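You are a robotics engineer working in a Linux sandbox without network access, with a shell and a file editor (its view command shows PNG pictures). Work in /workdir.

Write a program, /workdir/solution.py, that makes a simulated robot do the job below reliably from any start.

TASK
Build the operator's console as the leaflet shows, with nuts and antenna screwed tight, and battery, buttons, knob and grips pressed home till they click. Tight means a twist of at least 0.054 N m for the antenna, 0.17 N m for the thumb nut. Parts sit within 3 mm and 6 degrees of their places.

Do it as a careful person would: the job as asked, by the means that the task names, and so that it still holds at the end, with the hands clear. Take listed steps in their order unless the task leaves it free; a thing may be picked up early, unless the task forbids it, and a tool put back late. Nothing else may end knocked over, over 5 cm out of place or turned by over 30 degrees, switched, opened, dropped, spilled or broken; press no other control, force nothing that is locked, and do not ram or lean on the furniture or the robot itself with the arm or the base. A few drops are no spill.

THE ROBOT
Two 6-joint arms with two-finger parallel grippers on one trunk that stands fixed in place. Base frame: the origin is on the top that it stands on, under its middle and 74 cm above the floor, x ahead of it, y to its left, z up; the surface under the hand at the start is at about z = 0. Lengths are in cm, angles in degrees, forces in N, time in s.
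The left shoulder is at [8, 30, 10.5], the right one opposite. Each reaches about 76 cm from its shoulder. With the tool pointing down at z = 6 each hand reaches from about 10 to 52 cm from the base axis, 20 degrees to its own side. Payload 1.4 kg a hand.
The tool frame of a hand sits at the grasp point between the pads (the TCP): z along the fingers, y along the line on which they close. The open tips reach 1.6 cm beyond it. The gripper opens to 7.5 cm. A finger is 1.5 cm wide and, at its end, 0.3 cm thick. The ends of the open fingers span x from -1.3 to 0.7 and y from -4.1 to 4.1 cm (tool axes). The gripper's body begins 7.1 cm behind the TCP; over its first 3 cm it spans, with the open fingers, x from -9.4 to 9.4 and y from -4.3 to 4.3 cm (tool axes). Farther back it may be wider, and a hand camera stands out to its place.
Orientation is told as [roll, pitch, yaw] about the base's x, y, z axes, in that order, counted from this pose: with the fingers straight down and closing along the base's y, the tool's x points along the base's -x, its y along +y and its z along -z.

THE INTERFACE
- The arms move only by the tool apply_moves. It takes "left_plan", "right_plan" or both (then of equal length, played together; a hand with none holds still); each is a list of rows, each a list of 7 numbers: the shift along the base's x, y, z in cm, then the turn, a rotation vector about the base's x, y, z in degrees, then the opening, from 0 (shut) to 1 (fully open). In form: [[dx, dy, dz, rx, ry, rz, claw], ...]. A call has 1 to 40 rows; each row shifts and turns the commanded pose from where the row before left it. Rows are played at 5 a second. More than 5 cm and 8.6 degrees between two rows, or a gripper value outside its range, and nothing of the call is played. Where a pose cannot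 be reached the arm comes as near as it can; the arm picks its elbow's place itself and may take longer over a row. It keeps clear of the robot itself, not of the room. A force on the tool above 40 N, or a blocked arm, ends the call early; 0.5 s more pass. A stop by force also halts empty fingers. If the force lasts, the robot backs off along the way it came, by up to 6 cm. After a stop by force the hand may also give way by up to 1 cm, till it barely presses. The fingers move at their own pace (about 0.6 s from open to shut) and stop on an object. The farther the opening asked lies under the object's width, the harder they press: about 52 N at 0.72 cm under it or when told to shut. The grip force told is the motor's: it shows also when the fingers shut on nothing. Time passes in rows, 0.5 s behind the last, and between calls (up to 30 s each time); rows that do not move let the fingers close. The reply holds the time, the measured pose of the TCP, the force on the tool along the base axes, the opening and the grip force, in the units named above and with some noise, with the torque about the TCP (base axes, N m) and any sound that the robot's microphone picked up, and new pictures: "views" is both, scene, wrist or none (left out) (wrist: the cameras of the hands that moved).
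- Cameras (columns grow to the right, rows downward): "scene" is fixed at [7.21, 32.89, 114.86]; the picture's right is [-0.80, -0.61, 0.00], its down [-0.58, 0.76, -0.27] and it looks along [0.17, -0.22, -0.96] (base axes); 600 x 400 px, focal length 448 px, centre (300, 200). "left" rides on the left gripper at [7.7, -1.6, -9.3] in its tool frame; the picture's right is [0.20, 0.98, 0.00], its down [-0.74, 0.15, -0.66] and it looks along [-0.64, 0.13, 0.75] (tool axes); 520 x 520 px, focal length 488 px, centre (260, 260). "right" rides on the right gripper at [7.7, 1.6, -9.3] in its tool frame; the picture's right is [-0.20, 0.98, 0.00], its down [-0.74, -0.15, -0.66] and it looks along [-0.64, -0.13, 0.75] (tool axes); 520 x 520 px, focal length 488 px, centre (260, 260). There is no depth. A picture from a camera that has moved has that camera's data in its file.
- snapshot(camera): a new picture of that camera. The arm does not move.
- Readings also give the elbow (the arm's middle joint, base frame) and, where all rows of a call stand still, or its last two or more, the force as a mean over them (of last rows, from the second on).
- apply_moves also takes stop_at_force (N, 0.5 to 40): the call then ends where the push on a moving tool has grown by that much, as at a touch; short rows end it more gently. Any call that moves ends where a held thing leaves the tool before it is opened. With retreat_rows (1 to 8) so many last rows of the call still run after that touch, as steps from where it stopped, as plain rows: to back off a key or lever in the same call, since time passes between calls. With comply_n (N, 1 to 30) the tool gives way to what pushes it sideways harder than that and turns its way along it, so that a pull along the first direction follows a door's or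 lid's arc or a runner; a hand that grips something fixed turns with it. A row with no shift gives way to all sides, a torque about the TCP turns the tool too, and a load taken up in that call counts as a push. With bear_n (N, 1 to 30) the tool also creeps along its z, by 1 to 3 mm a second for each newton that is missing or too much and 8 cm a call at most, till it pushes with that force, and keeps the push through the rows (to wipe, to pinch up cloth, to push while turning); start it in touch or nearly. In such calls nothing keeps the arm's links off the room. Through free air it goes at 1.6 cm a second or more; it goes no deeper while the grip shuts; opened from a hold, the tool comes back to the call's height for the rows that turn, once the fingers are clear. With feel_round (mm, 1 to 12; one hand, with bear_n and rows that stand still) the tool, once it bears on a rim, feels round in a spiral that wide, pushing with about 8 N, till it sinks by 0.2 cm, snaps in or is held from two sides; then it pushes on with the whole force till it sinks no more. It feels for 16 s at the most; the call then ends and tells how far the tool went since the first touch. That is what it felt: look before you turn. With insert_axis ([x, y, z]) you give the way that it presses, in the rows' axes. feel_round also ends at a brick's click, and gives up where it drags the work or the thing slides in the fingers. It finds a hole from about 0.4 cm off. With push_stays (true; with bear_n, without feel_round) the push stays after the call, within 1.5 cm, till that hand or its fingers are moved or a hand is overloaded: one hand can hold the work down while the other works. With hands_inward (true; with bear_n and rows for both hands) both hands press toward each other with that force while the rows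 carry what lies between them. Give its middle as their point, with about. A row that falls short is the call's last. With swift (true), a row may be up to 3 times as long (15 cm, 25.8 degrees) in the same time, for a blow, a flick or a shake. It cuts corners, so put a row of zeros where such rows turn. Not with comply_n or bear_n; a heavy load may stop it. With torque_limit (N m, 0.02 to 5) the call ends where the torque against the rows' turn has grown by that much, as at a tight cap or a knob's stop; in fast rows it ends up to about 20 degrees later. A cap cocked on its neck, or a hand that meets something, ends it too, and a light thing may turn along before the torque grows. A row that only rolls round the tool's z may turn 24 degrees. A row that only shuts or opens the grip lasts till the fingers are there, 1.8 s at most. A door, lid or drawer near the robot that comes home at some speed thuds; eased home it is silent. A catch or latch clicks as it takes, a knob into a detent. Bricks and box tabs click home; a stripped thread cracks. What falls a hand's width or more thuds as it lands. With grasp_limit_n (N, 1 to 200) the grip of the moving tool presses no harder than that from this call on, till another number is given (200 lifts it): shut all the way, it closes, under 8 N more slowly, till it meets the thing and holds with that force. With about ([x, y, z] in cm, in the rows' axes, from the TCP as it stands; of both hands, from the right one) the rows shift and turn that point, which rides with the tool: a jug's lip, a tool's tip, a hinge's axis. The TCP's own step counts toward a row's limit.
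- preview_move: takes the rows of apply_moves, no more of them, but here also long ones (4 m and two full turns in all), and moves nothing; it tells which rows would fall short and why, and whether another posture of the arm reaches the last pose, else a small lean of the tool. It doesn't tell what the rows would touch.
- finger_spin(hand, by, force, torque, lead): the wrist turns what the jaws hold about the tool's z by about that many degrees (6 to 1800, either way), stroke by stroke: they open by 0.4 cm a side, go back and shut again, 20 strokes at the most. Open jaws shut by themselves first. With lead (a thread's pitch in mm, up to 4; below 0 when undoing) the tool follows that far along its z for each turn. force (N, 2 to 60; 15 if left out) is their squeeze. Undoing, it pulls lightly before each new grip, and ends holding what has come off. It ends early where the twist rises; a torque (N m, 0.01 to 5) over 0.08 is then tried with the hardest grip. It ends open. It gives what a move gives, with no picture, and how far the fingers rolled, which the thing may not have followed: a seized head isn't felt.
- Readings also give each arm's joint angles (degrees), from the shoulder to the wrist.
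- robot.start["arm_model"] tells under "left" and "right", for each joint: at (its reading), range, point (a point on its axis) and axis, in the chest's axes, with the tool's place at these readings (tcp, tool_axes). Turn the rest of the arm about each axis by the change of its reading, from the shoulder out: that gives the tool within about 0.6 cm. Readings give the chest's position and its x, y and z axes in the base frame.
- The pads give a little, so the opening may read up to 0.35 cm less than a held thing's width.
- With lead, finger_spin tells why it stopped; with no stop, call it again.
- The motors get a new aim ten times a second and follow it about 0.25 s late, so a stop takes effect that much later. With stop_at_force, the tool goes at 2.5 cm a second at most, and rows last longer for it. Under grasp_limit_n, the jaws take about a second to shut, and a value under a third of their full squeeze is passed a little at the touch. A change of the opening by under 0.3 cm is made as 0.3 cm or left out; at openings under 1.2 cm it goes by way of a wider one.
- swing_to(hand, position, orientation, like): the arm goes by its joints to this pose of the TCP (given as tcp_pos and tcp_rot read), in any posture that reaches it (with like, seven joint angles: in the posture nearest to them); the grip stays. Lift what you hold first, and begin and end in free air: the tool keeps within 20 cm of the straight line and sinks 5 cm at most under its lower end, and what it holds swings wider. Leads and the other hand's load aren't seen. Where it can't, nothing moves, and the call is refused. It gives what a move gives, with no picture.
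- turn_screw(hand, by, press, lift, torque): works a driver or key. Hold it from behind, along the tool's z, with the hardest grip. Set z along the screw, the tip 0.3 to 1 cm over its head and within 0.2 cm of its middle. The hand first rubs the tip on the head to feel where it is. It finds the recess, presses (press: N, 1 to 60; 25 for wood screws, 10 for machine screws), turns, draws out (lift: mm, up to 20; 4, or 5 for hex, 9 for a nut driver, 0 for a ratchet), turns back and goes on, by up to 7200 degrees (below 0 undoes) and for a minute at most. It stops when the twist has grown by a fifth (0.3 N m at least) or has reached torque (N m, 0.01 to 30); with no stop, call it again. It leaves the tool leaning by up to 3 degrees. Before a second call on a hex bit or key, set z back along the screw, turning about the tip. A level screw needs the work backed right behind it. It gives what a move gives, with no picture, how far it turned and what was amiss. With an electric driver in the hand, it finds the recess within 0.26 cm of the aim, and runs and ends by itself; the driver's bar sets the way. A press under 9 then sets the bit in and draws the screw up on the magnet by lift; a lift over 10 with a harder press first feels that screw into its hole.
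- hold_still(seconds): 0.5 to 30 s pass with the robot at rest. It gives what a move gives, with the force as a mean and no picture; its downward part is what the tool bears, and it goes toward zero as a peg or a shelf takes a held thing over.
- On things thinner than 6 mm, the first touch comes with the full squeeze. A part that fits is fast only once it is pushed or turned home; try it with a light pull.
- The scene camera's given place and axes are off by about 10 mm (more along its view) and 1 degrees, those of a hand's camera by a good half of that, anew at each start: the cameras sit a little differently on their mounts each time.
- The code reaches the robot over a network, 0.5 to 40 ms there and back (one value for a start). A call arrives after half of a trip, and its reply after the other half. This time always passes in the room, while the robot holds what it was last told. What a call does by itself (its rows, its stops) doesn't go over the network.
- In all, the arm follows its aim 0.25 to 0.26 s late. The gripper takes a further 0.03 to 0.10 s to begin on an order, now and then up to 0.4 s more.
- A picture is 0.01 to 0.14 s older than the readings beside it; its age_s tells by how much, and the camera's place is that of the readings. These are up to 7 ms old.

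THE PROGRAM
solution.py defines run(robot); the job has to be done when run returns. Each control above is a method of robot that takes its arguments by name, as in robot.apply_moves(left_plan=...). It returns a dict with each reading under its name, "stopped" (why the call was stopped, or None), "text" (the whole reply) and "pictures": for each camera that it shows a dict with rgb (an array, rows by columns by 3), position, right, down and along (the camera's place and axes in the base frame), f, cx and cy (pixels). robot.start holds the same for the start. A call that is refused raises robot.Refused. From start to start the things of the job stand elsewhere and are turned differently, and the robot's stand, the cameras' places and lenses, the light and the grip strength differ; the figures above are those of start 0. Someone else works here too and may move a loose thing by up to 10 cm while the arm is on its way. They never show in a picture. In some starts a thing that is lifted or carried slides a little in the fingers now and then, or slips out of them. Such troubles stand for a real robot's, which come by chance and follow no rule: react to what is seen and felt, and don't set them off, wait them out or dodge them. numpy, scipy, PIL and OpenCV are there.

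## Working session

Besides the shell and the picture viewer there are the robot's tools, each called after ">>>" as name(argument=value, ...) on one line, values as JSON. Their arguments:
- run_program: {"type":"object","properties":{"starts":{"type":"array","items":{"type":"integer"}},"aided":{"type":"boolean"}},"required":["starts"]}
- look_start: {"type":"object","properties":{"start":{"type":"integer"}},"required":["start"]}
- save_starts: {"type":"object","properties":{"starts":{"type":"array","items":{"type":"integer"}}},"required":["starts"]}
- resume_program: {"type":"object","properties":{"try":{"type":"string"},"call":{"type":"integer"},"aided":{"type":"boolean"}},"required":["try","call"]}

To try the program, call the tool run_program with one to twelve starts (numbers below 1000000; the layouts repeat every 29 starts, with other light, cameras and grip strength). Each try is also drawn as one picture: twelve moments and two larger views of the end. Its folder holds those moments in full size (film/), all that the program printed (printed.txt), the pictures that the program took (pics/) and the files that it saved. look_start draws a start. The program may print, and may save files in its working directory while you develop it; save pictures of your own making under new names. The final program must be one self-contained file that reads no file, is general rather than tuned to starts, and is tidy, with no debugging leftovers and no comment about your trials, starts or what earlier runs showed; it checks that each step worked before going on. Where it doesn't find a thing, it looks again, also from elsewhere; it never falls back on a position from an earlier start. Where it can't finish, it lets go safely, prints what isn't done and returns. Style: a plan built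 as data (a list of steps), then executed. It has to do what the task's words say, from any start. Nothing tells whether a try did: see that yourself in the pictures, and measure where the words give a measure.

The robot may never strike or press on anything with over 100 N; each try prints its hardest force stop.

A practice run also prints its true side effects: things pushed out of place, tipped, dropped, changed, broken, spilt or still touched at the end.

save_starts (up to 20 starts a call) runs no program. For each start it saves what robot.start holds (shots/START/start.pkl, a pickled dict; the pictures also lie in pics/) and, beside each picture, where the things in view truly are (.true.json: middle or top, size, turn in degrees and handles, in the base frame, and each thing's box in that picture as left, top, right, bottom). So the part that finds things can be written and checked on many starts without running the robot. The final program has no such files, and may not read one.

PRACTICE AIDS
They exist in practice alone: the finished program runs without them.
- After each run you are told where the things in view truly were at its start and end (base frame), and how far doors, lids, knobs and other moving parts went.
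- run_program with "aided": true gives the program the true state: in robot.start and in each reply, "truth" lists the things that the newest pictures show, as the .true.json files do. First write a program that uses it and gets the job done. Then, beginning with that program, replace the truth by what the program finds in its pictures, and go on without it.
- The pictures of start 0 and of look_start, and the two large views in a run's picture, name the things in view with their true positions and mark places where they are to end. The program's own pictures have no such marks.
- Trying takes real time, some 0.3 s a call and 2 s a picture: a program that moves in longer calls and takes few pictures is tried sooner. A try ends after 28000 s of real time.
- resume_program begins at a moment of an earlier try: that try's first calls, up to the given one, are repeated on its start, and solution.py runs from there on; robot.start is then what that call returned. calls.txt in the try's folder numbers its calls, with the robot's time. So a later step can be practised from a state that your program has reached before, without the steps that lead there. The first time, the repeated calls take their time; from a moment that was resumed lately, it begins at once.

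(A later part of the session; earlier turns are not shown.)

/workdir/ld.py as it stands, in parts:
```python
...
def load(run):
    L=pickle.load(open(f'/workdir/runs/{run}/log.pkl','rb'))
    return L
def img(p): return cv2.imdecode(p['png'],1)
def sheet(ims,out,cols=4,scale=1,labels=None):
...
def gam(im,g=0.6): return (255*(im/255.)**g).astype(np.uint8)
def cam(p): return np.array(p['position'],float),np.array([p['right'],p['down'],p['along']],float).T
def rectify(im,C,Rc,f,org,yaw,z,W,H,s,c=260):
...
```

View /workdir/tmp/a.png

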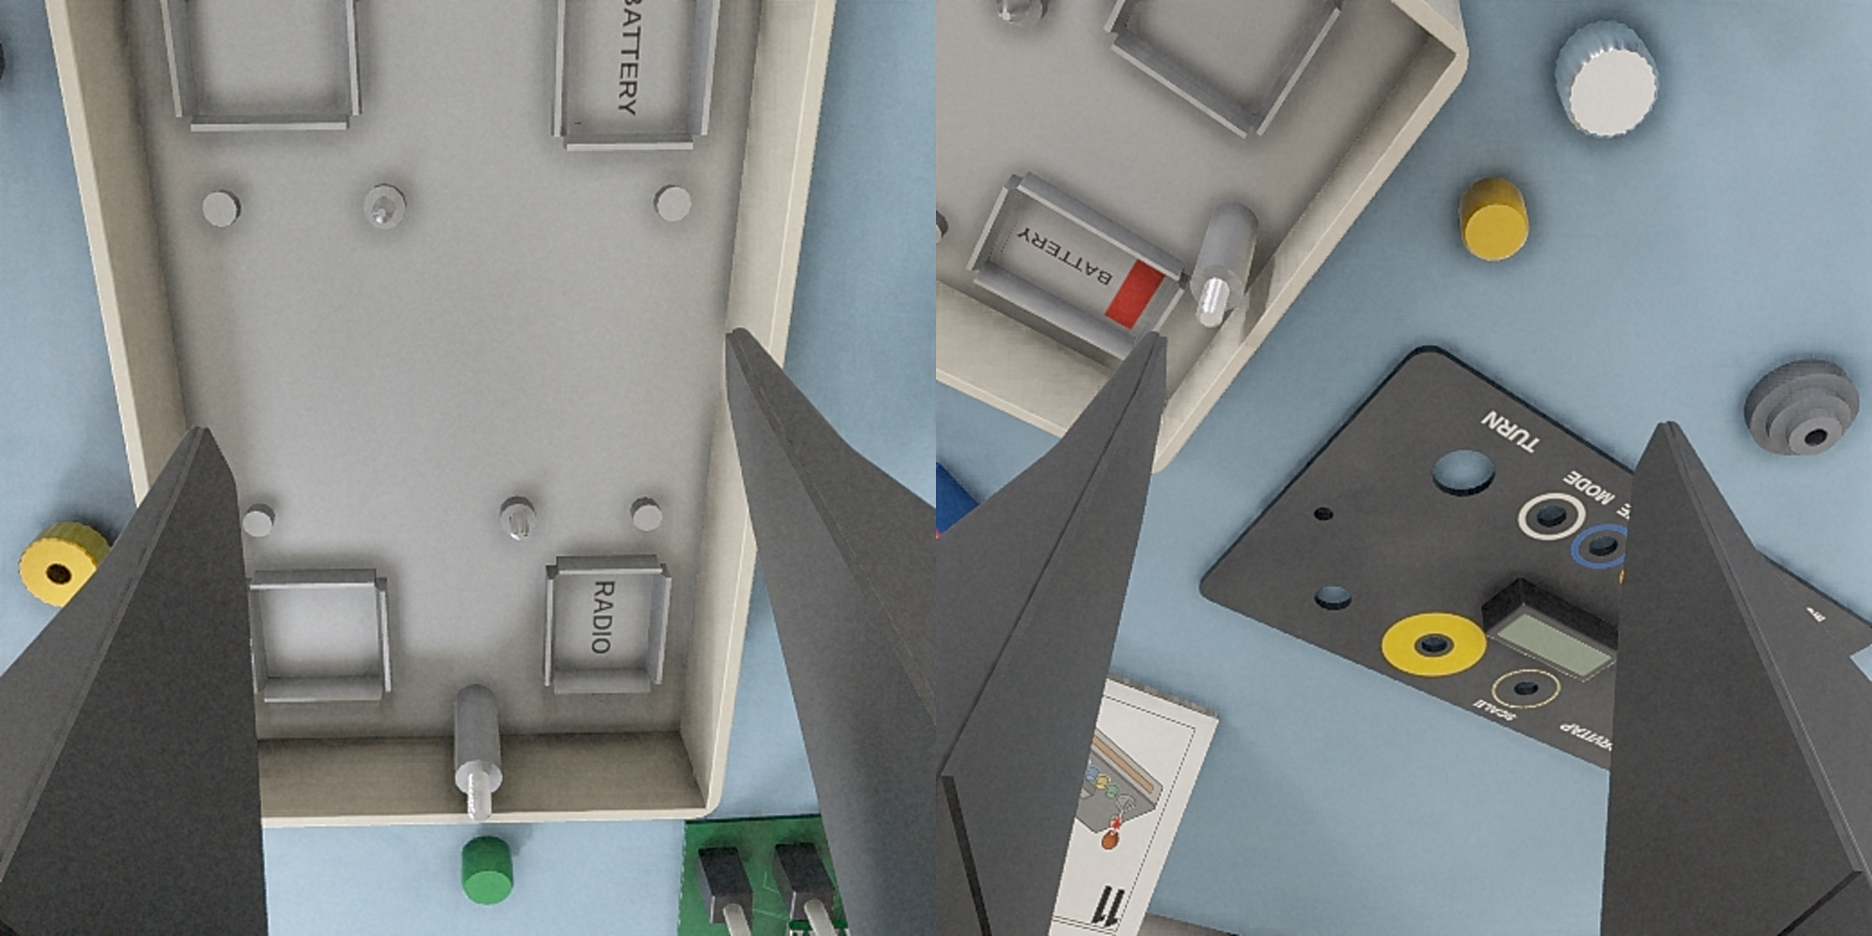

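View /workdir/tmp/b.png

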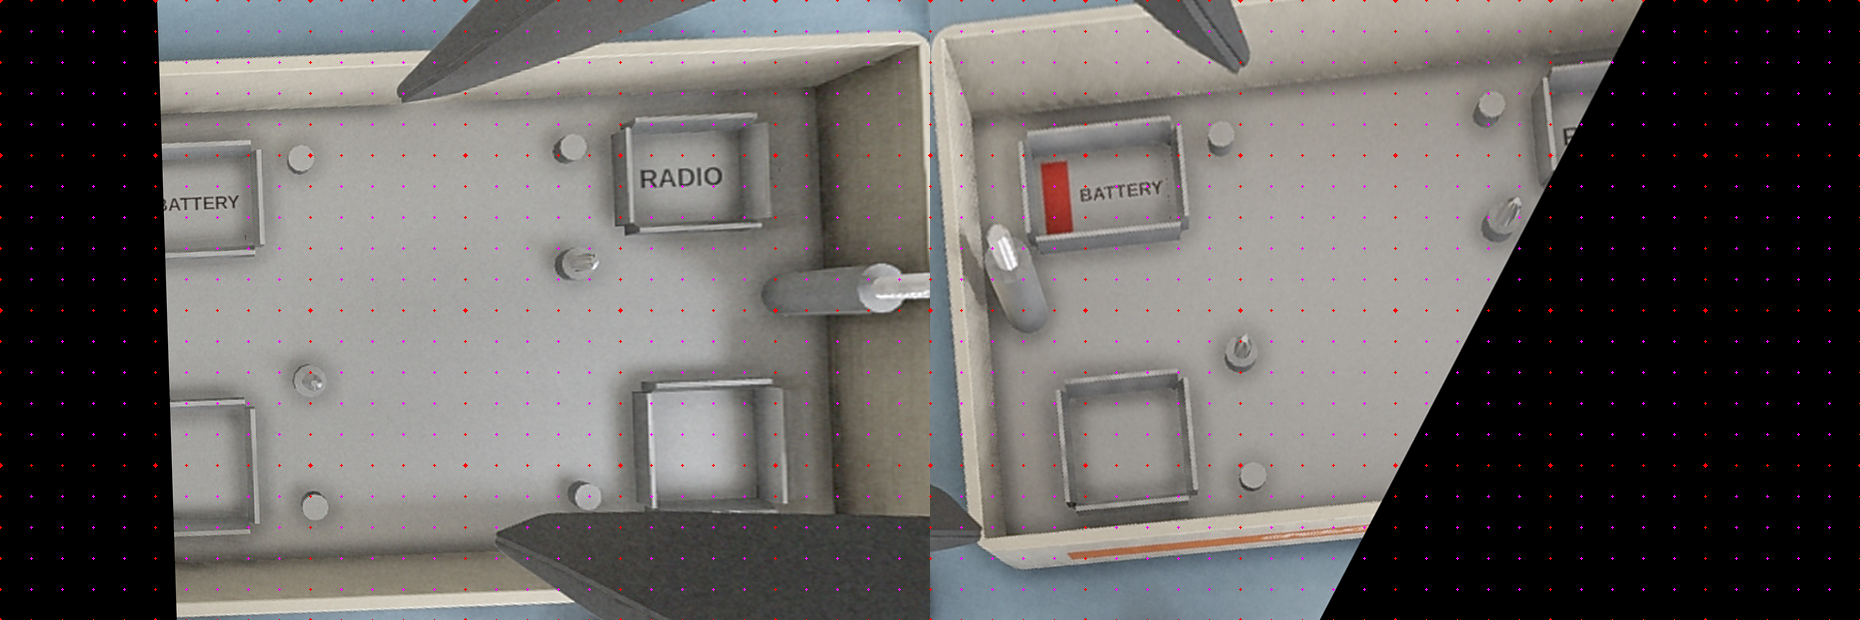

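```bash
mkdir -p /workdir/src; cd /workdir; cat > src/a_geom.py <<'E'
import cv2
import numpy as np
from scipy.spatial.transform import Rotation

cv2.setNumThreads(1)


# ----------------------------------------------------------------------------------------------
# Poses: 4 x 4 matrices, lengths in cm, angles in degrees
# ----------------------------------------------------------------------------------------------

DOWN = np.diag([-1.0, 1.0, -1.0])
UP = np.array([0.0, 0.0, 1.0])


def turn(vector):
    return Rotation.from_rotvec(np.radians(vector)).as_matrix()


def turn_of(matrix):
    return np.degrees(Rotation.from_matrix(matrix[:3, :3]).as_rotvec())


def pose(place=(0, 0, 0), axes=None, yaw=0.0):
    result = np.eye(4)
    result[:3, :3] = turn([0, 0, yaw]) if axes is None else axes
    result[:3, 3] = place
    return result


def nudge(step):
    """The pose that a small step (shift, then turn) stands for."""
    return pose(step[:3], turn(step[3:]))


def step_of(frame):
    return np.r_[frame[:3, 3], turn_of(frame)]


def inv(frame):
    return pose(-frame[:3, :3].T @ frame[:3, 3], frame[:3, :3].T)


def carry(frame, points):
    return np.asarray(points, float) @ frame[:3, :3].T + frame[:3, 3]


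def yaw_of(frame):
    return np.degrees(np.arctan2(frame[1, 0] - frame[0, 1], frame[0, 0] + frame[1, 1]))


def tilt_of(frame):
    return np.degrees(np.arccos(np.clip(frame[2, 2], -1, 1)))


def wrap(angle, period=360.0):
    return (angle + period / 2) % period - period / 2


def norm(vector):
    return float(np.linalg.norm(vector))


def unit(vectors):
    return vectors / (np.linalg.norm(vectors, axis=-1, keepdims=True) + 1e-12)


# ----------------------------------------------------------------------------------------------
# Shapes: unions of convex solids, each a stack of rings with a colour
# ----------------------------------------------------------------------------------------------

def stack(colour, outlines, heights, at=(0, 0)):
    rings = [np.c_[np.add(outline, at), np.full(len(outline), z)] for outline, z in zip(outlines, heights)]
    return np.array(rings), colour


def circle(radius, sides=24):
    angles = (np.arange(sides) + 0.5) * 2 * np.pi / sides
    return np.c_[np.cos(angles), np.sin(angles)] * radius * (1 + 3.29 / sides ** 2)


def oblong(length, width, corner=0.0):
    signs = np.array([[1, 1], [-1, 1], [-1, -1], [1, -1]])
    centres = signs * [length / 2 - corner, width / 2 - corner]
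    if not corner:
        return centres
    angles = np.radians(90 * np.arange(4)[:, None] + np.linspace(0, 90, 6))
    return (centres[:, None] + corner * np.stack([np.cos(angles), np.sin(angles)], -1)).reshape(-1, 2)


def block(colour, length, width, z0, z1, at=(0, 0), corner=0.0):
    return stack(colour, [oblong(length, width, corner)] * 2, [z0, z1], at)


def lathe(colour, *profile, at=(0, 0)):
    """A turned solid from (radius, height) pairs."""
    return stack(colour, [circle(radius) for radius, _ in profile], [z for _, z in profile], at)


def rod(colour, radius, z0, z1, at=(0, 0)):
    return lathe(colour, (radius, z0), (radius, z1), at=at)


class Shape:
    """The corners, faces and edges of a list of solids."""

    def __init__(self, solids):
        self.solids = solids
        corners, normals, offsets, edges, self.spans = [], [], [], [], []
        for rings, _ in solids:
            levels, sides = rings.shape[:2]
            first, face = sum(map(len, corners)), sum(map(len, normals))
            after = np.roll(rings, -1, 1)
            walls = np.cross(after[1:] - rings[:-1], rings[1:] - after[:-1]).reshape(-1, 3)
            caps = np.cross(rings[[0, -1]], after[[0, -1]]).sum(1)
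            outward = unit(np.vstack([walls, caps]))
            middles = np.vstack([(rings[:-1] + after[1:]).reshape(-1, 3) / 2, rings[[0, -1]].mean(1)])
            outward *= np.sign(((middles - rings.mean((0, 1))) * outward).sum(1))[:, None]
            index = np.arange(levels * sides).reshape(levels, sides)
            beside = np.vstack([np.full(sides, len(walls)), index[:-1], np.full(sides, len(walls) + 1)])
            around = np.stack([index, np.roll(index, -1, 1), beside[:-1], beside[1:]], -1)
            upward = np.stack([index[:-1], index[1:], np.roll(index[:-1], 1, 1), index[:-1]], -1)
            printed = norm(rings[-1].mean(0) - rings[0].mean(0)) < 0.03
            found = around[-1] if printed else np.vstack([around.reshape(-1, 4), upward.reshape(-1, 4)])
            edges.append(found + [first, first, face, face])
            corners.append(rings.reshape(-1, 3))
            normals.append(outward)
            offsets.append((outward * middles).sum(1))
            self.spans.append((first, face, face + len(outward)))
        self.corners, self.normals = np.vstack(corners), np.vstack(normals)
        self.offsets, self.edges = np.concatenate(offsets), np.vstack(edges)
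        self.sharp = (self.normals[self.edges[:, 2]] * self.normals[self.edges[:, 3]]).sum(1) < 0.8
        self.colours = np.array([colour for _, colour in solids], float)


def moved(solids, frame):
    return [(carry(frame, rings), colour) for rings, colour in solids]
E
cat > src/c_vision.py <<'E'
# ----------------------------------------------------------------------------------------------
# Vision: the edges that a shape should show are matched to those of a picture
# ----------------------------------------------------------------------------------------------

class Picture:
    def __init__(self, data):
        self.rgb = np.asarray(data["rgb"], np.uint8)
        self.smooth = cv2.GaussianBlur(self.rgb.astype(np.float32), (0, 0), 0.7)
        self.focal = float(data["f"])
        self.centre = np.array([data["cx"], data["cy"]], float) - 0.5
        self.size = np.array(self.rgb.shape[1::-1])
        self.up = -UP
        self.hand = []

    def project(self, points):
        return self.centre + self.focal * points[..., :2] / np.maximum(points[..., 2:], 0.5)

    def rays(self, pixels):
        pixels = np.asarray(pixels, float)
        return np.concatenate([(pixels - self.centre) / self.focal, np.ones(pixels.shape[:-1] + (1,))], -1)

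    def inside(self, pixels, border=4):
        return ((pixels > border) & (pixels < self.size - 1 - border)).all(-1)

    def sample(self, pixels):
        grid = np.ascontiguousarray(pixels, np.float32)
        return cv2.remap(self.smooth, grid, None, cv2.INTER_LINEAR, borderMode=cv2.BORDER_REPLICATE)

    def cast(self, bodies, pixels):
        """Depth, shaded colour and body number of what (shape, pose) pairs would show at the pixels."""
        depth, owner = np.full(len(pixels), np.inf), np.full(len(pixels), -1)
        colour = np.tile(np.array(TABLE, float), (len(pixels), 1))
        rays = self.rays(pixels)
        for number, (shape, frame) in enumerate(bodies):
            flat = self.project(carry(frame, shape.corners))
            starts = [span[0] for span in shape.spans]
            low, high = np.minimum.reduceat(flat, starts), np.maximum.reduceat(flat, starts)
            near = ((pixels[:, 0] >= low[:, :1]) & (pixels[:, 0] <= high[:, :1])
                    & (pixels[:, 1] >= low[:, 1:]) & (pixels[:, 1] <= high[:, 1:]))
            normals = shape.normals @ frame[:3, :3].T
            offsets = shape.offsets + normals @ frame[:3, 3]
            light = 0.72 + 0.28 * normals @ self.up
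            for solid in np.flatnonzero(near.any(1)):
                _, first, last = shape.spans[solid]
                chosen = np.flatnonzero(near[solid])
                slope = rays[chosen] @ normals[first:last].T
                reach = offsets[first:last] / np.where(slope == 0, 1e-12, slope)
                entries = np.where(slope < 0, reach, 0.0)
                face, entry = entries.argmax(1), entries.max(1)
                hit = (entry < np.where(slope >= 0, reach, np.inf).min(1)) & (entry < depth[chosen]) & (entry > 0)
                chosen = chosen[hit]
                depth[chosen], owner[chosen] = entry[hit], number
                colour[chosen] = shape.colours[solid] * light[first + face[hit], None]
        return depth, colour, owner


class Edges:
    """Points on the visible edges of a shape, each with the change of colour to expect across it."""

    def __init__(self, picture, shape, frame, others=(), most=700):
        facing = shape.normals @ inv(frame)[:3, 3] > shape.offsets
        one, two = facing[shape.edges[:, 2]], facing[shape.edges[:, 3]]
        ends = shape.edges[(one ^ two) | (shape.sharp & one), :2]
        corners = carry(frame, shape.corners)
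        ends = ends[(corners[ends, 2] > 2).all(1)]
        flat = picture.project(corners)
        along = flat[ends[:, 1]] - flat[ends[:, 0]]
        lengths = np.linalg.norm(along, axis=1)
        total = np.r_[0, np.cumsum(lengths)]
        marks = np.arange(1.0, total[-1], np.clip(total[-1] / (3 * most), 2.0, 8.0))
        which = np.searchsorted(total, marks) - 1
        share = ((marks - total[which]) / lengths[which])[:, None]
        ends, across = ends[which], unit(along[which]) @ [[0, 1], [-1, 0]]
        points = corners[ends[:, 0]] * (1 - share) + corners[ends[:, 1]] * share
        pixels = picture.project(points)
        keep = np.flatnonzero(picture.inside(pixels))
        probes = pixels[keep] + across[keep] * np.array([0, 0.8, -0.8])[:, None, None]
        depth, colour, _ = picture.cast([(shape, frame), *others, *picture.hand], probes.reshape(-1, 2))
        depth, colour = depth.reshape(3, -1), colour.reshape(3, -1, 3)
        contrast = colour[1] - colour[2]
        strength = np.linalg.norm(contrast, axis=1)
        good = np.flatnonzero((depth[0] > points[keep, 2] - 0.08) & (strength > 14)
                              & (depth[1:].min(0) > points[keep, 2] - 0.6))
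        good = good[::len(good) // most + 1]
        keep = keep[good]
        self.picture, self.ends, self.share, self.across = picture, ends[keep], share[keep], across[keep]
        self.local, self.pixels = carry(inv(frame), points[keep]), pixels[keep]
        self.contrast, self.strength = unit(contrast[good]), strength[good]

    def __len__(self):
        return len(self.pixels)

    def scan(self, reach):
        """Finds the picture's edges of the expected colour change within reach pixels of each point."""
        steps = np.arange(-reach - 1.5, reach + 1.6, 0.5)
        line = self.pixels[:, None] + steps[:, None] * self.across[:, None]
        side = (self.across @ [[0, 1], [-1, 0]])[:, None]
        profile = (self.picture.sample(line + side) + self.picture.sample(line - side)) / 2
        slope = profile[:, 2:] - profile[:, :-2]
        response = (slope * self.contrast[:, None]).sum(-1)
        response = response * np.abs(response) / (np.linalg.norm(slope, axis=-1) + 1e-6)
        left, middle, right = response[:, :-2], response[:, 1:-1], response[:, 2:]
        peak = (middle > left) & (middle >= right) & (middle > 1.5)
        self.offsets = steps[2:-2] + np.where(peak, (left - right) / (4 * (left + right - 2 * middle) - 1e-9), 0)
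        self.merit = peak * middle ** 2 / (middle ** 2 + (2.5 + 0.04 * self.strength[:, None]) ** 2)

    def shift(self, frame):
        """How far each point lies across its edge at this pose, and how that changes with a small step."""
        points = carry(frame, self.local)
        moved_by = ((self.picture.project(points) - self.pixels) * self.across).sum(1)
        pull = np.c_[self.across, -(self.across * points[:, :2]).sum(1) / points[:, 2]]
        pull = (pull * self.picture.focal / points[:, 2:]) @ frame[:3, :3]
        return moved_by, np.c_[pull, np.radians(np.cross(self.local, pull))]

    def match(self, moved_by, spread):
        """The likeliest distance from each point to its edge, and the weight that it deserves."""
        gaps = self.offsets - moved_by[:, None]
        odds = self.merit * np.exp(-0.5 * np.minimum((gaps / spread) ** 2, 60))
        total = odds.sum(1)
        return (odds * gaps).sum(1) / (total + 1e-9), total / (total + 0.3)


def fit(picture, shape, frame, doubt, others=(), reach=8):
    """Refines a pose in the camera's frame. doubt is its spread per component, in the shape's axes.

    Returns the pose, the share of the expected edges that were found, and the information gained.
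    """
    guess, prior = frame, np.diag(np.asarray(doubt, float) ** -2)
    score, gained = 0.0, np.zeros((6, 6))
    for spreads in (np.geomspace(reach / 1.8, 1.2, 10), [1.3, 1.0, 0.8, 0.8, 0.7, 0.7]):
        edges = Edges(picture, shape, frame, others)
        if len(edges) < 12:
            return frame, 0.0, np.zeros((6, 6))
        edges.scan(np.ceil(2 * spreads[0]))
        for spread in spreads:
            moved_by, slopes = edges.shift(frame)
            gaps, weights = edges.match(moved_by, spread)
            weighted = slopes.T * weights / (spread ** 2 * (1.5 + len(edges) / 100))
            gained = weighted @ slopes
            step = np.linalg.solve(gained + prior, weighted @ gaps - prior @ step_of(inv(guess) @ frame))
            frame = frame @ nudge(step)
        score = float(np.average(weights, weights=np.minimum(edges.strength, 80))) * 1.3
    return frame, score, gained


def slide(picture, shape, frame, reach, others=()):
    """Shifts a pose across the line of sight, by up to reach pixels, to where its edges match best."""
    edges = Edges(picture, shape, frame, others, most=160)
    if len(edges) < 12:
        return frame, 0.0
    if not hasattr(picture, "slopes"):
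        half = cv2.pyrDown(picture.smooth)
        both = np.dstack([cv2.Sobel(half, cv2.CV_32F, *order, scale=1 / 8) for order in ((1, 0), (0, 1))])
        both /= np.linalg.norm(both, axis=2, keepdims=True) + 4
        picture.slopes = np.pad(both, ((64, 64), (64, 64), (0, 0)))
    span = int(min(reach / 2 + 1, 63))
    wanted = (edges.across[:, :, None] * edges.contrast[:, None]).reshape(-1, 6).astype(np.float32)
    votes = np.zeros((2 * span + 1, 2 * span + 1), np.float32)
    for (column, row), change in zip(np.round(edges.pixels / 2).astype(int) + 64, wanted):
        votes += np.maximum(picture.slopes[row - span:row + span + 1, column - span:column + span + 1] @ change, 0) ** 2
    row, column = np.unravel_index(votes.argmax(), votes.shape)
    middle = carry(frame, edges.local.mean(0))
    target = picture.rays(picture.project(middle) + 2.0 * np.array([column - span, row - span]))
    swing = np.degrees(np.cross(unit(middle), unit(target)))
    return pose(axes=turn(swing)) @ frame, float(votes.max()) / (len(edges) + 10)
E
cat > mdl.py <<'E'
# dev: parametrised models
exec(open('/workdir/src/a_geom.py').read())
TABLE=(85,112,132)
BLACK=(38,38,38);GREY=(125,124,120);BEIGE=(160,152,134);WHITE=(185,183,178);YELLOW=(200,150,15);GREEN=(30,115,55);BLUE=(25,65,150);RED=(170,25,22);ORANGE=(195,85,25);BRASS=(150,115,20);STEEL=(150,155,160);RUBBER=(55,55,58);PCB=(12,65,30);SCREEN=(100,110,90);HOLE=(10,12,14);SHADE=(50,65,78);LIP=(150,150,150)
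exec(open('/workdir/src/c_vision.py').read())
def panel(p):
    t=p['t'];s=[block(BLACK,25,15,0,t,corner=p['cr'])]
    def ring(c,ro,ri,at): s.extend([rod(c,ro,t,t+.004,at),rod(BLACK,ri,t,t+.008,at)])
    for i,c in enumerate((GREEN,YELLOW,BLUE,WHITE)): ring(c,p['bro'],p['bri'],((i-1.5)*p['bp']+p['bx'],p['by']))
    ring(WHITE,p['kro'],p['kri'],(p['kx'],p['ky']));ring(YELLOW,p['sro'],p['sri'],(p['sx'],p['sy']))
    for sg in(-1,1):
        s.append(rod(SHADE,p['jr'],t,t+.004,(sg*p['jx'],p['jy'])));s.append(rod(HOLE,p['nr'],t,t+.004,(sg*p['nx'],p['ny'])))
    s.append(rod(SHADE,p['ar'],t,t+.004,(p['ax'],p['ay'])))
    s.append(block(BLACK,p['dl'],p['dw'],t,p['dh'],(p['dx'],p['dy'])));s.append(block(SCREEN,p['sl'],p['sw'],p['dh'],p['dh']+.004,(p['dx'],p['dy'])))
    return s
PANEL=dict(t=.4,cr=.8,bro=1.25,bri=.98,bp=2.7,bx=0,by=-4.3,kro=1.55,kri=1.42,kx=-2.7,ky=4.4,sro=2.25,sri=.8,sx=2.7,sy=4.4,jr=1.1,jx=8,jy=-4,nr=.33,nx=10.8,ny=.65,ar=.75,ax=7.9,ay=4.4,dl=5.6,dw=2.4,dh=1.9,dx=0,dy=0.1,sl=4.8,sw=1.7)
from ld import load,img,sheet,gam,cam
def pic(d,h=None):
    p=d['pictures'][h or d['hand']]; P=Picture({**p,'rgb':img(p)[:,:,::-1]})
    C,R=cam(p); U,_,V=np.linalg.svd(R); P.T=pose(C,U@V); P.up=P.T[2,:3].copy()
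    return P
def draw(P,items,s=2,crop=None):
    im=cv2.resize(gam(P.rgb[:,:,::-1].copy()),None,fx=s,fy=s,interpolation=cv2.INTER_CUBIC)
    allp=[]
    for shape,T,*o in items:
        e=Edges(P,shape,T,o[0] if o else (),most=2000)
        if len(e)==0: continue
        e.scan(2);g,w=e.match(np.zeros(len(e)),.7)
        for px,ww in zip(e.pixels,w):
            x,y=np.round((px+.5)*s-.5).astype(int); im[y:y+1+(s>2),x:x+1+(s>2)]=(255,0,255) if ww>.4 else (0,0,255)
        allp.append(e.pixels)
    if crop and allp:
        c=np.clip(((np.vstack(allp).min(0)+np.vstack(allp).max(0))/2).astype(int),crop,520-crop)*s
        im=im[c[1]-crop*s:c[1]+crop*s,c[0]-crop*s:c[0]+crop*s]
    return im
def refine(build,par,views,free,iters=4,doubt=(3,3,3,8,8,8),verbose=True,sig=.3):
    """views: list of [picture, pose]; joint refinement of shape parameters and poses."""
    par=dict(par)
    for it in range(iters):
        sh=Shape(build(par)); dV=[]
        for k in free: dV.append((np.vstack([r.reshape(-1,3) for r,_ in build({**par,k:par[k]+1e-3})])-sh.corners)/1e-3)
        dV=np.array(dV); H=np.eye(len(free))/sig**2; g=np.zeros(len(free)); sc=[]
        spread=[2,1.3,1,.8][min(it,3)]
        for v in views:
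            P,T=v[:2]; oth=v[2] if len(v)>2 else ()
            T2,s,_=fit(P,sh,T,doubt,oth,reach=4); v[1]=T=T2; sc.append(s)
            e=Edges(P,sh,T,oth,most=1500)
            if len(e)<12: continue
            e.scan(np.ceil(2*spread)); m,J=e.shift(T); r,w=e.match(m,spread)
            dP=dV[:,e.ends[:,0]]*(1-e.share)+dV[:,e.ends[:,1]]*e.share
            Jp=(dP*J[None,:,:3]).sum(-1).T
            A=(J.T*w)@J+np.diag(np.array(doubt,float)**-2.); B=(J.T*w)@Jp; Ai=np.linalg.inv(A)
            H+=(Jp.T*w)@Jp-B.T@Ai@B; g+=(Jp.T*w)@r-B.T@Ai@((J.T*w)@r)
        d=np.linalg.solve(H,g)
        for k,x in zip(free,d): par[k]+=x
    if verbose:
        sd=np.sqrt(np.diag(np.linalg.inv(H)))
        print('score',np.round(np.percentile(sc,[0,25,50,100]),2),len(views)); print(', '.join(f'{k}={par[k]:.3f}'+('?' if s>.02 else '') for k,s in zip(free,sd)))
    return par
def search(P,sh,T,reach=50,yaws=(-4,-2,0,2,4),others=()):
    c=[slide(P,sh,T@pose(yaw=y),reach,others) for y in yaws]
    return max(c,key=lambda a:a[1])
E
cat > t1.py <<'E'
from mdl import *
import time,pickle
sh=Shape(panel(PANEL));views=[];ims=[]
for r in ['007_start2','007_start7','007_start10','007_start14']:
  L=load(r)
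  t=[t for t in L[0]['truth'] if t['name']=='face panel'][0]
  for i,d in enumerate(L):
    if d['tag']=='face panel':
      P=pic(d);t0=time.time();T,v=search(P,sh,inv(P.T)@pose([*t['centre'][:2],0],yaw=t['yaw']));t1=time.time()
      T,s,_=fit(P,sh,T,(2,2,2,5,5,5),reach=10)
      print(r,i,round(v,2),round(s,2),round(t1-t0,2),round(time.time()-t1,2))
      if s>.4: views.append([P,T])
par=refine(panel,PANEL,views,list(PANEL),6)
sh=Shape(panel(par))
sheet([draw(P,[(sh,T)]) for P,T in views[3::12][:2]],'tmp/a.png',2,.9)
E
export OMP_NUM_THREADS=1; python3 t1.py
```

```text
007_start2 18 0.45 0.69 0.02 0.02
007_start2 19 0.34 0.86 0.03 0.02
007_start2 20 0.32 0.64 0.03 0.02
007_start2 21 0.46 0.8 0.03 0.02
007_start2 22 0.49 0.68 0.03 0.02
007_start2 23 0.39 0.71 0.03 0.02
007_start2 24 0.24 0.54 0.03 0.02
007_start2 25 0.46 0.75 0.02 0.02
007_start7 18 0.42 0.77 0.02 0.02
007_start7 19 0.36 0.54 0.02 0.02
007_start7 20 0.35 0.8 0.02 0.02
007_start7 21 0.3 0.76 0.02 0.02
007_start7 22 0.38 0.72 0.03 0.02
007_start7 23 0.43 0.84 0.03 0.02
007_start7 24 0.46 0.79 0.03 0.02
007_start7 25 0.39 0.73 0.03 0.02
007_start10 18 0.46 0.72 0.03 0.02
007_start10 19 0.42 0.77 0.02 0.02
007_start10 20 0.47 0.77 0.03 0.02
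007_start10 21 0.37 0.84 0.03 0.02
007_start10 22 0.36 0.74 0.03 0.02
007_start10 23 0.44 0.67 0.03 0.02
007_start10 24 0.4 0.61 0.03 0.02
007_start10 25 0.45 0.75 0.03 0.02
007_start14 18 0.33 0.77 0.02 0.02
007_start14 19 0.43 0.7 0.02 0.02
007_start14 20 0.56 0.8 0.03 0.02
007_start14 21 0.37 0.75 0.03 0.02
007_start14 22 0.35 0.62 0.03 0.02
007_start14 23 0.43 0.75 0.03 0.02
007_start14 24 0.4 0.58 0.03 0.02
007_start14 25 0.35 0.76 0.03 0.02
score [0.61 0.8  0.85 0.93] 32
t=0.366, cr=0.805, bro=1.228, bri=0.955, bp=2.708, bx=-0.008, by=-4.295, kro=1.559, kri=1.381, kx=-2.810, ky=4.533, sro=2.236, sri=0.836, sx=2.600, sy=4.436, jr=1.028, jx=8.011, jy=-4.079, nr=0.335, nx=10.815, ny=0.598, ar=0.618, ax=7.779, ay=4.261, dl=5.525, dw=2.374, dh=1.809, dx=-0.010, dy=0.026, sl=4.831, sw=1.668
```

View /workdir/tmp/a.png

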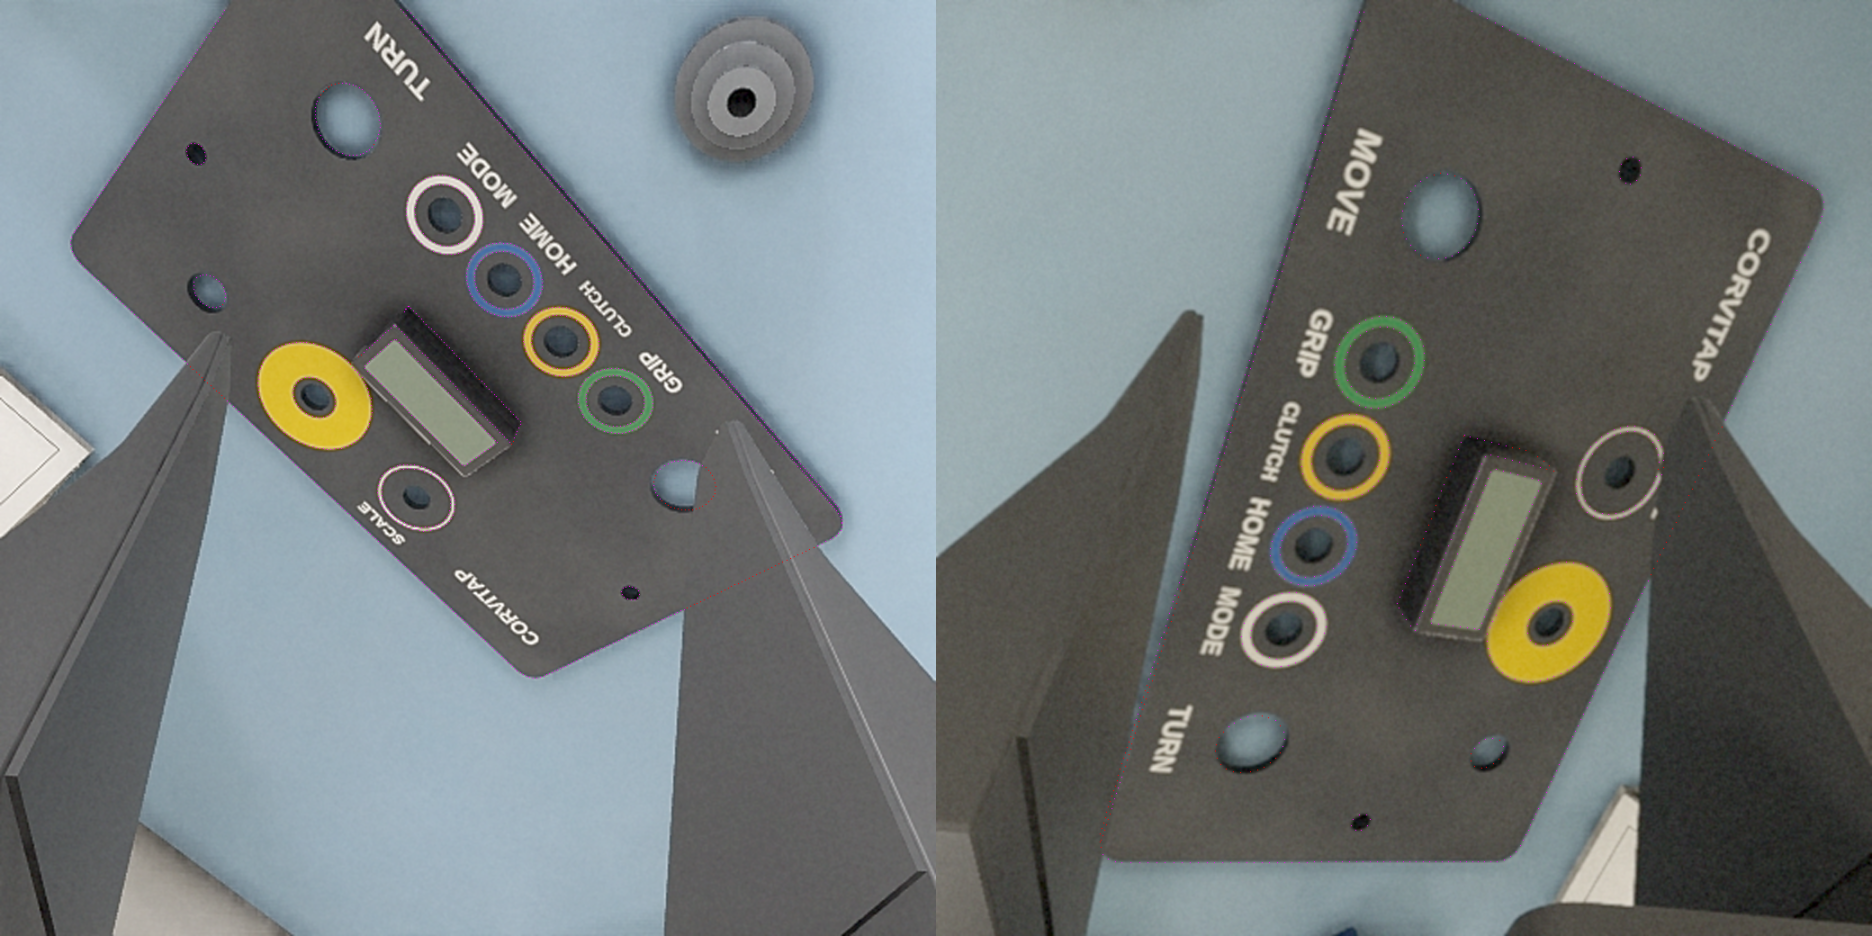

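```bash
cd /workdir; python3 -c "
from ld import *
L=load('007_start2');L7=load('007_start7');L10=load('007_start10')
g=lambda d:gam(img(d['pictures'][d['hand']]))
sheet([g(L[43])[280:480,200:400],g(L[45])[0:200,20:220],g(L[9])[60:260,0:200],g(L[41])[200:400,150:350]],'tmp/a.png',4,2.3)
ims=[]
t=[t for t in L[0]['truth'] if t['name']=='circuit board'][0]
for i in (56,58):
  p=L[i]['pictures'][L[i]['hand']];C,R=cam(p)
  ims.append(rectify(gam(img(p)),C,R,p['f'],t['centre'],t['yaw'],.2,16,16,45))
sheet(ims,'tmp/b.png',2)
"
```

```text
(no output)
```

View /workdir/tmp/a.png

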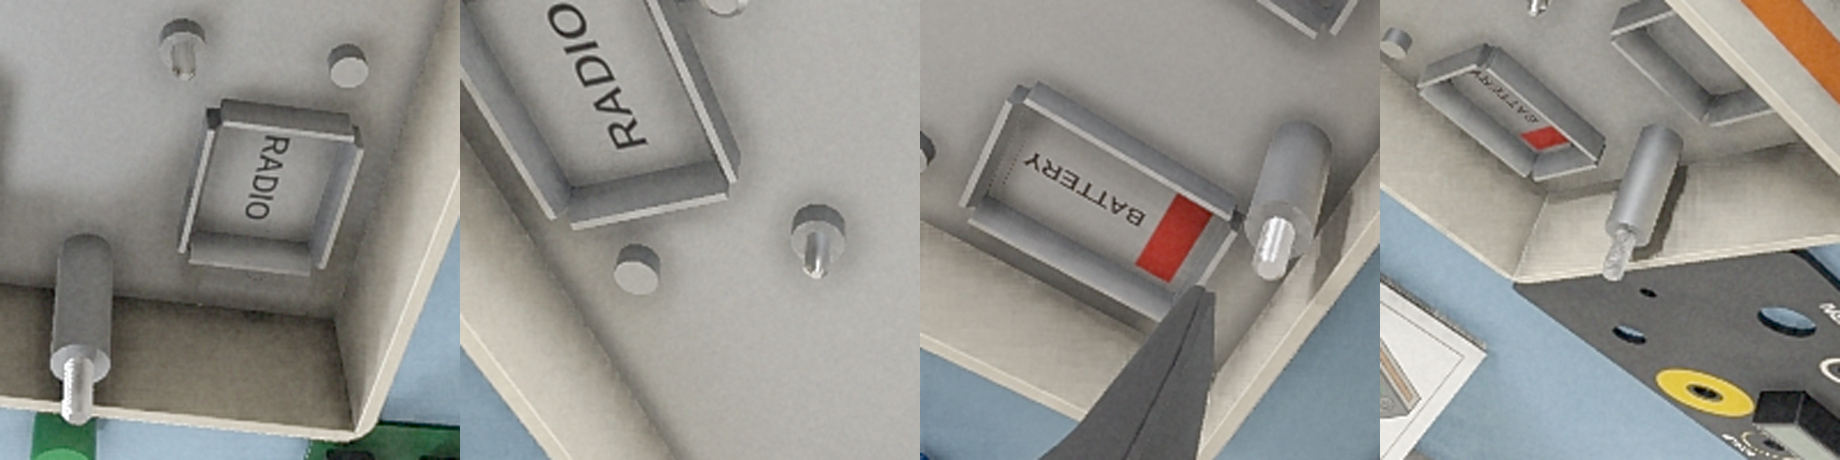

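View /workdir/tmp/b.png

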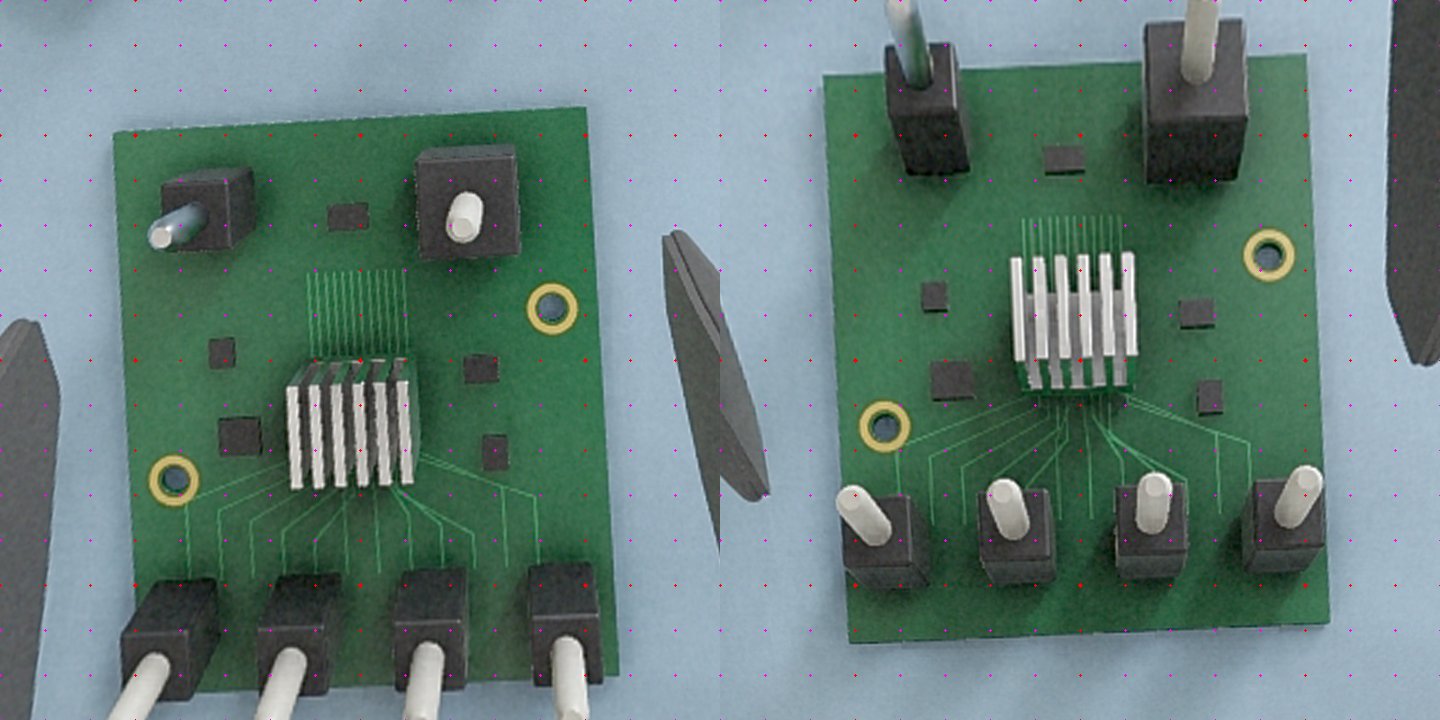

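```bash
cd /workdir; cat >> mdl.py <<'E'
def board(p):
    t=p['t'];s=[block(PCB,10.4,12.2,0,t)]
    for sg,k in((1,'a'),(-1,'b')):
        at=(p[k+'x'],p[k+'y']); s+=[rod(BRASS,p['ro'],t,t+.004,at),rod(SHADE,p['ri'],t,t+.008,at)]
    for i in range(4):
        at=((i-1.5)*p['bp']+p['bx'],p['by']); s+=[block(BLACK,p['bs'],p['bs'],t,p['bh'],at),lathe(WHITE,(p['sr'],p['bh']),(p['sr'],p['sh']-p['ch']),(p['sr2'],p['sh']),at=at)]
    at=(p['kx'],p['ky']); s+=[block(BLACK,p['ks'],p['ks'],t,p['kh'],at),lathe(STEEL,(p['sr'],p['kh']),(p['sr'],p['kt']-p['ch']),(p['sr2'],p['kt']),at=at)]
    at=(p['sx'],p['sy']); s+=[block(BLACK,p['ss'],p['ss'],t,p['th'],at),lathe(WHITE,(p['sr'],p['th']),(p['sr'],p['tt']-p['ch']),(p['sr2'],p['tt']),at=at)]
    s+=[block(WHITE,p['ft'],p['fw'],t,p['fh'],((i-2.5)*p['fp']+p['fx'],p['fy'])) for i in range(6)]
    s+=[block(BLACK,5*p['fp'],p['fw']-.05,t,p['fh']-.6,(p['fx'],p['fy']))]
    return s
BOARD=dict(t=.16,ax=4.3,ay=1.7,bx=0,by=-4.3,ro=.56,ri=.33,bp=2.7,bs=1.35,bh=1.9,sr=.3,sh=3.9,ch=.25,sr2=.17,kx=-2.8,ky=4.5,ks=1.4,kh=1.9,kt=4.1,sx=2.6,sy=4.4,ss=2.0,th=1.9,tt=4.1,ft=.2,fw=2.0,fh=1.8,fp=.44,fx=0,fy=0)
BOARD.update(cx=-4.3,cy=-1.7)
def board(p,_b=board):
    t=p['t'];s=_b({**p})
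    at=(p['cx'],p['cy']); s[3:5]=[rod(BRASS,p['ro'],t,t+.004,at),rod(SHADE,p['ri'],t,t+.008,at)]
    return s
def case(p):
    L,W,H,w,fl=p['L'],p['W'],p['H'],p['w'],p['fl']
    o=oblong(L,W,p['cr']); inn=oblong(L-2*w,W-2*w); s=[block(GREY,L-2*w,W-2*w,0,fl)]
    for k in range(4):
        a=[o[(6*k+j)%24] for j in range(3,9)]
        mid=lambda i:(o[(6*i+2)%24]+o[(6*i+3)%24])/2
        s.append(stack(BEIGE,[np.array([mid(k),*a,mid(k+1),inn[(k+1)%4],inn[k]])]*2,[0,H]))
    def pocket(l,b,at):
        for k in range(4):
            ll,bb=(l,b) if k%2==0 else (b,l)
            r=[oblong(p['pt'],bb+p['pe'])+[ll/2+p['pt']/2+d,0] for d in(0,p['pf'])]
            s.extend(moved([stack(GREY,r,[fl,p['ph']]),stack(LIP,[r[1]]*2,[p['ph'],p['ph']+.004])],pose([*at,0],yaw=90*k)))
    for sg in(-1,1): pocket(p['js'],p['js'],(sg*p['jx'],p['jy']))
    pocket(p['rl'],p['rw'],(p['rx'],p['ry']));pocket(p['bl'],p['bw'],(p['bx'],p['by']))
    s.append(block(RED,p['ml'],p['mw'],fl,fl+.004,(p['mx'],p['by'])))
    for sg in(-1,1):
        for y in(p['oy1'],p['oy2']): s.append(rod(LIP,p['or'],fl,p['oh'],(sg*p['ox'],y)))
        at=(sg*p['px'],sg*p['py']+p['py0']); s+=[rod(LIP,p['pr'],fl,p['oh'],at)]
        at=(sg*p['nx'],p['ny']); s+=[rod(GREY,p['nr'],fl,p['nh'],at),rod(WHITE,p['tr'],p['nh'],p['tt'],at)]
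    s+=moved([block(ORANGE,p['gl'],p['gw'],0,.004,(0,p['gz']))],pose([0,-W/2,0],turn([90,0,0])))
    return s
CASE=dict(L=25,W=15,H=3.7,w=.4,fl=.4,cr=.8,pt=.15,pe=0,pf=.2,ph=1.3,js=3.6,jx=8,jy=-4.1,rl=3.8,rw=3.0,rx=7.8,ry=4.3,bl=4.6,bw=3.0,bx=-8.3,by=4.3,ml=.9,mw=2.5,mx=-9.9,oy1=5.5,oy2=-5.5,ox=4.4,oh=1.0,px=4.3,py=1.7,py0=0,pr=.5,nx=10.8,ny=.6,nr=.6,nh=3.7,tr=.28,tt=5.5,gl=21,gw=1.6,gz=1.9)
CASE['or']=.42
E
cat > t2.py <<'E'
from mdl import *
import time,pickle
sh=Shape(board(BOARD));views=[]
runs=['007_start2','007_start7','007_start10','007_start14']
for r in runs:
  L=load(r)
  t=[t for t in L[0]['truth'] if t['name']=='circuit board'][0]
  for i,d in enumerate(L):
    if d['tag']=='circuit board':
      P=pic(d);T,v=search(P,sh,inv(P.T)@pose([*t['centre'][:2],0],yaw=t['yaw']))
      T,s,_=fit(P,sh,T,(2,2,2,5,5,5),reach=10)
      if s>.4: views.append([P,T])
par=refine(board,BOARD,views,list(BOARD),6)
sh=Shape(case(CASE));views=[]
for r in runs:
  L=load(r)
  P=pic(L[3],'scene');best=(0,None)
  for y0 in(-15,0,15):
    for yaw in range(-110,-70,3):
      T,v=slide(P,sh,inv(P.T)@pose([32,y0,0],yaw=yaw),50)
      if v>best[0]: best=(v,P.T@T)
  C=pose([*best[1][:2,3],0],yaw=yaw_of(best[1]));print(r,best[0],C[:2,3],yaw_of(C))
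  for i,d in enumerate(L):
    if d['tag']=='case':
      P=pic(d);T,v=search(P,sh,inv(P.T)@C,70,(-6,-3,0,3,6))
      T,s,_=fit(P,sh,T,(2,2,2,5,5,5),reach=14)
      if s>.35 and len(Edges(P,sh,T))>300: views.append([P,T]);P.id=(r,i)
par=refine(case,CASE,views,[k for k in CASE if k not in('L',)],5)
par=refine(case,par,views,[k for k in CASE if k not in('L',)],5)
sh=Shape(case(par))
pickle.dump((par,[(P.id,T) for P,T in views]),open('tmp/case.pkl','wb'))
sheet([draw(P,[(sh,T)]) for P,T in views if P.id in((runs[0],44),(runs[0],7))],'tmp/a.png',2,.9)
E
export OMP_NUM_THREADS=1; python3 t2.py
```

```text
score [0.47 0.77 0.8  0.84] 31
t=0.230, ax=4.206, ay=1.805, bx=-0.000, by=-4.317, ro=0.539, ri=0.341, bp=2.708, bs=1.362, bh=2.159, sr=0.302, sh=4.103, ch=0.185, sr2=0.211, kx=-2.812, ky=4.514, ks=1.361, kh=2.133, kt=4.055, sx=2.604, sy=4.411, ss=1.971, th=2.152, tt=4.092, ft=0.228, fw=2.004, fh=1.998, fp=0.441, fx=-0.004, fy=-0.000, cx=-4.217, cy=-1.506
007_start2 0.30502789036757283 [ 30.92041497 -12.74929867] -91.7074391877506
007_start7 0.32715993895566553 [ 32.02113816 -13.06600235] -88.78840368996978
007_start10 0.27380234290813577 [31.98466265  8.0954913 ] -93.04807990365244
007_start14 0.25336141394288747 [30.74089222 17.46439414] -88.60113861672247
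score [0.33 0.67 0.74 0.88] 91
W=14.982, H=3.905, w=0.406, fl=0.534, cr=0.808, pt=0.166, pe=-0.075, pf=0.098, ph=1.420, js=3.582, jx=7.998, jy=-3.973, rl=3.784, rw=2.981, rx=7.786, ry=4.416, bl=4.880, bw=2.981, bx=-8.152, by=4.217, ml=0.877, mw=2.556?, mx=-9.677, oy1=5.444, oy2=-5.368, ox=4.203, oh=1.111, px=4.202, py=1.653, py0=0.183, pr=0.466, nx=10.801, ny=0.630, nr=0.628, nh=3.920, tr=0.292, tt=5.629, gl=19.978, gw=1.360, gz=2.113, or=0.379
score [0.34 0.67 0.75 0.88] 91
W=14.985, H=3.904, w=0.406, fl=0.544, cr=0.793, pt=0.166, pe=-0.075, pf=0.097, ph=1.420, js=3.582, jx=7.996, jy=-3.975, rl=3.781, rw=2.981, rx=7.786, ry=4.416, bl=4.920, bw=2.978, bx=-8.168, by=4.213, ml=0.852, mw=2.550?, mx=-9.580, oy1=5.441, oy2=-5.369, ox=4.200, oh=1.113, px=4.199, py=1.651, py0=0.185, pr=0.470, nx=10.800, ny=0.629, nr=0.632, nh=3.925, tr=0.292, tt=5.618, gl=19.971, gw=1.359, gz=2.112, or=0.380
```

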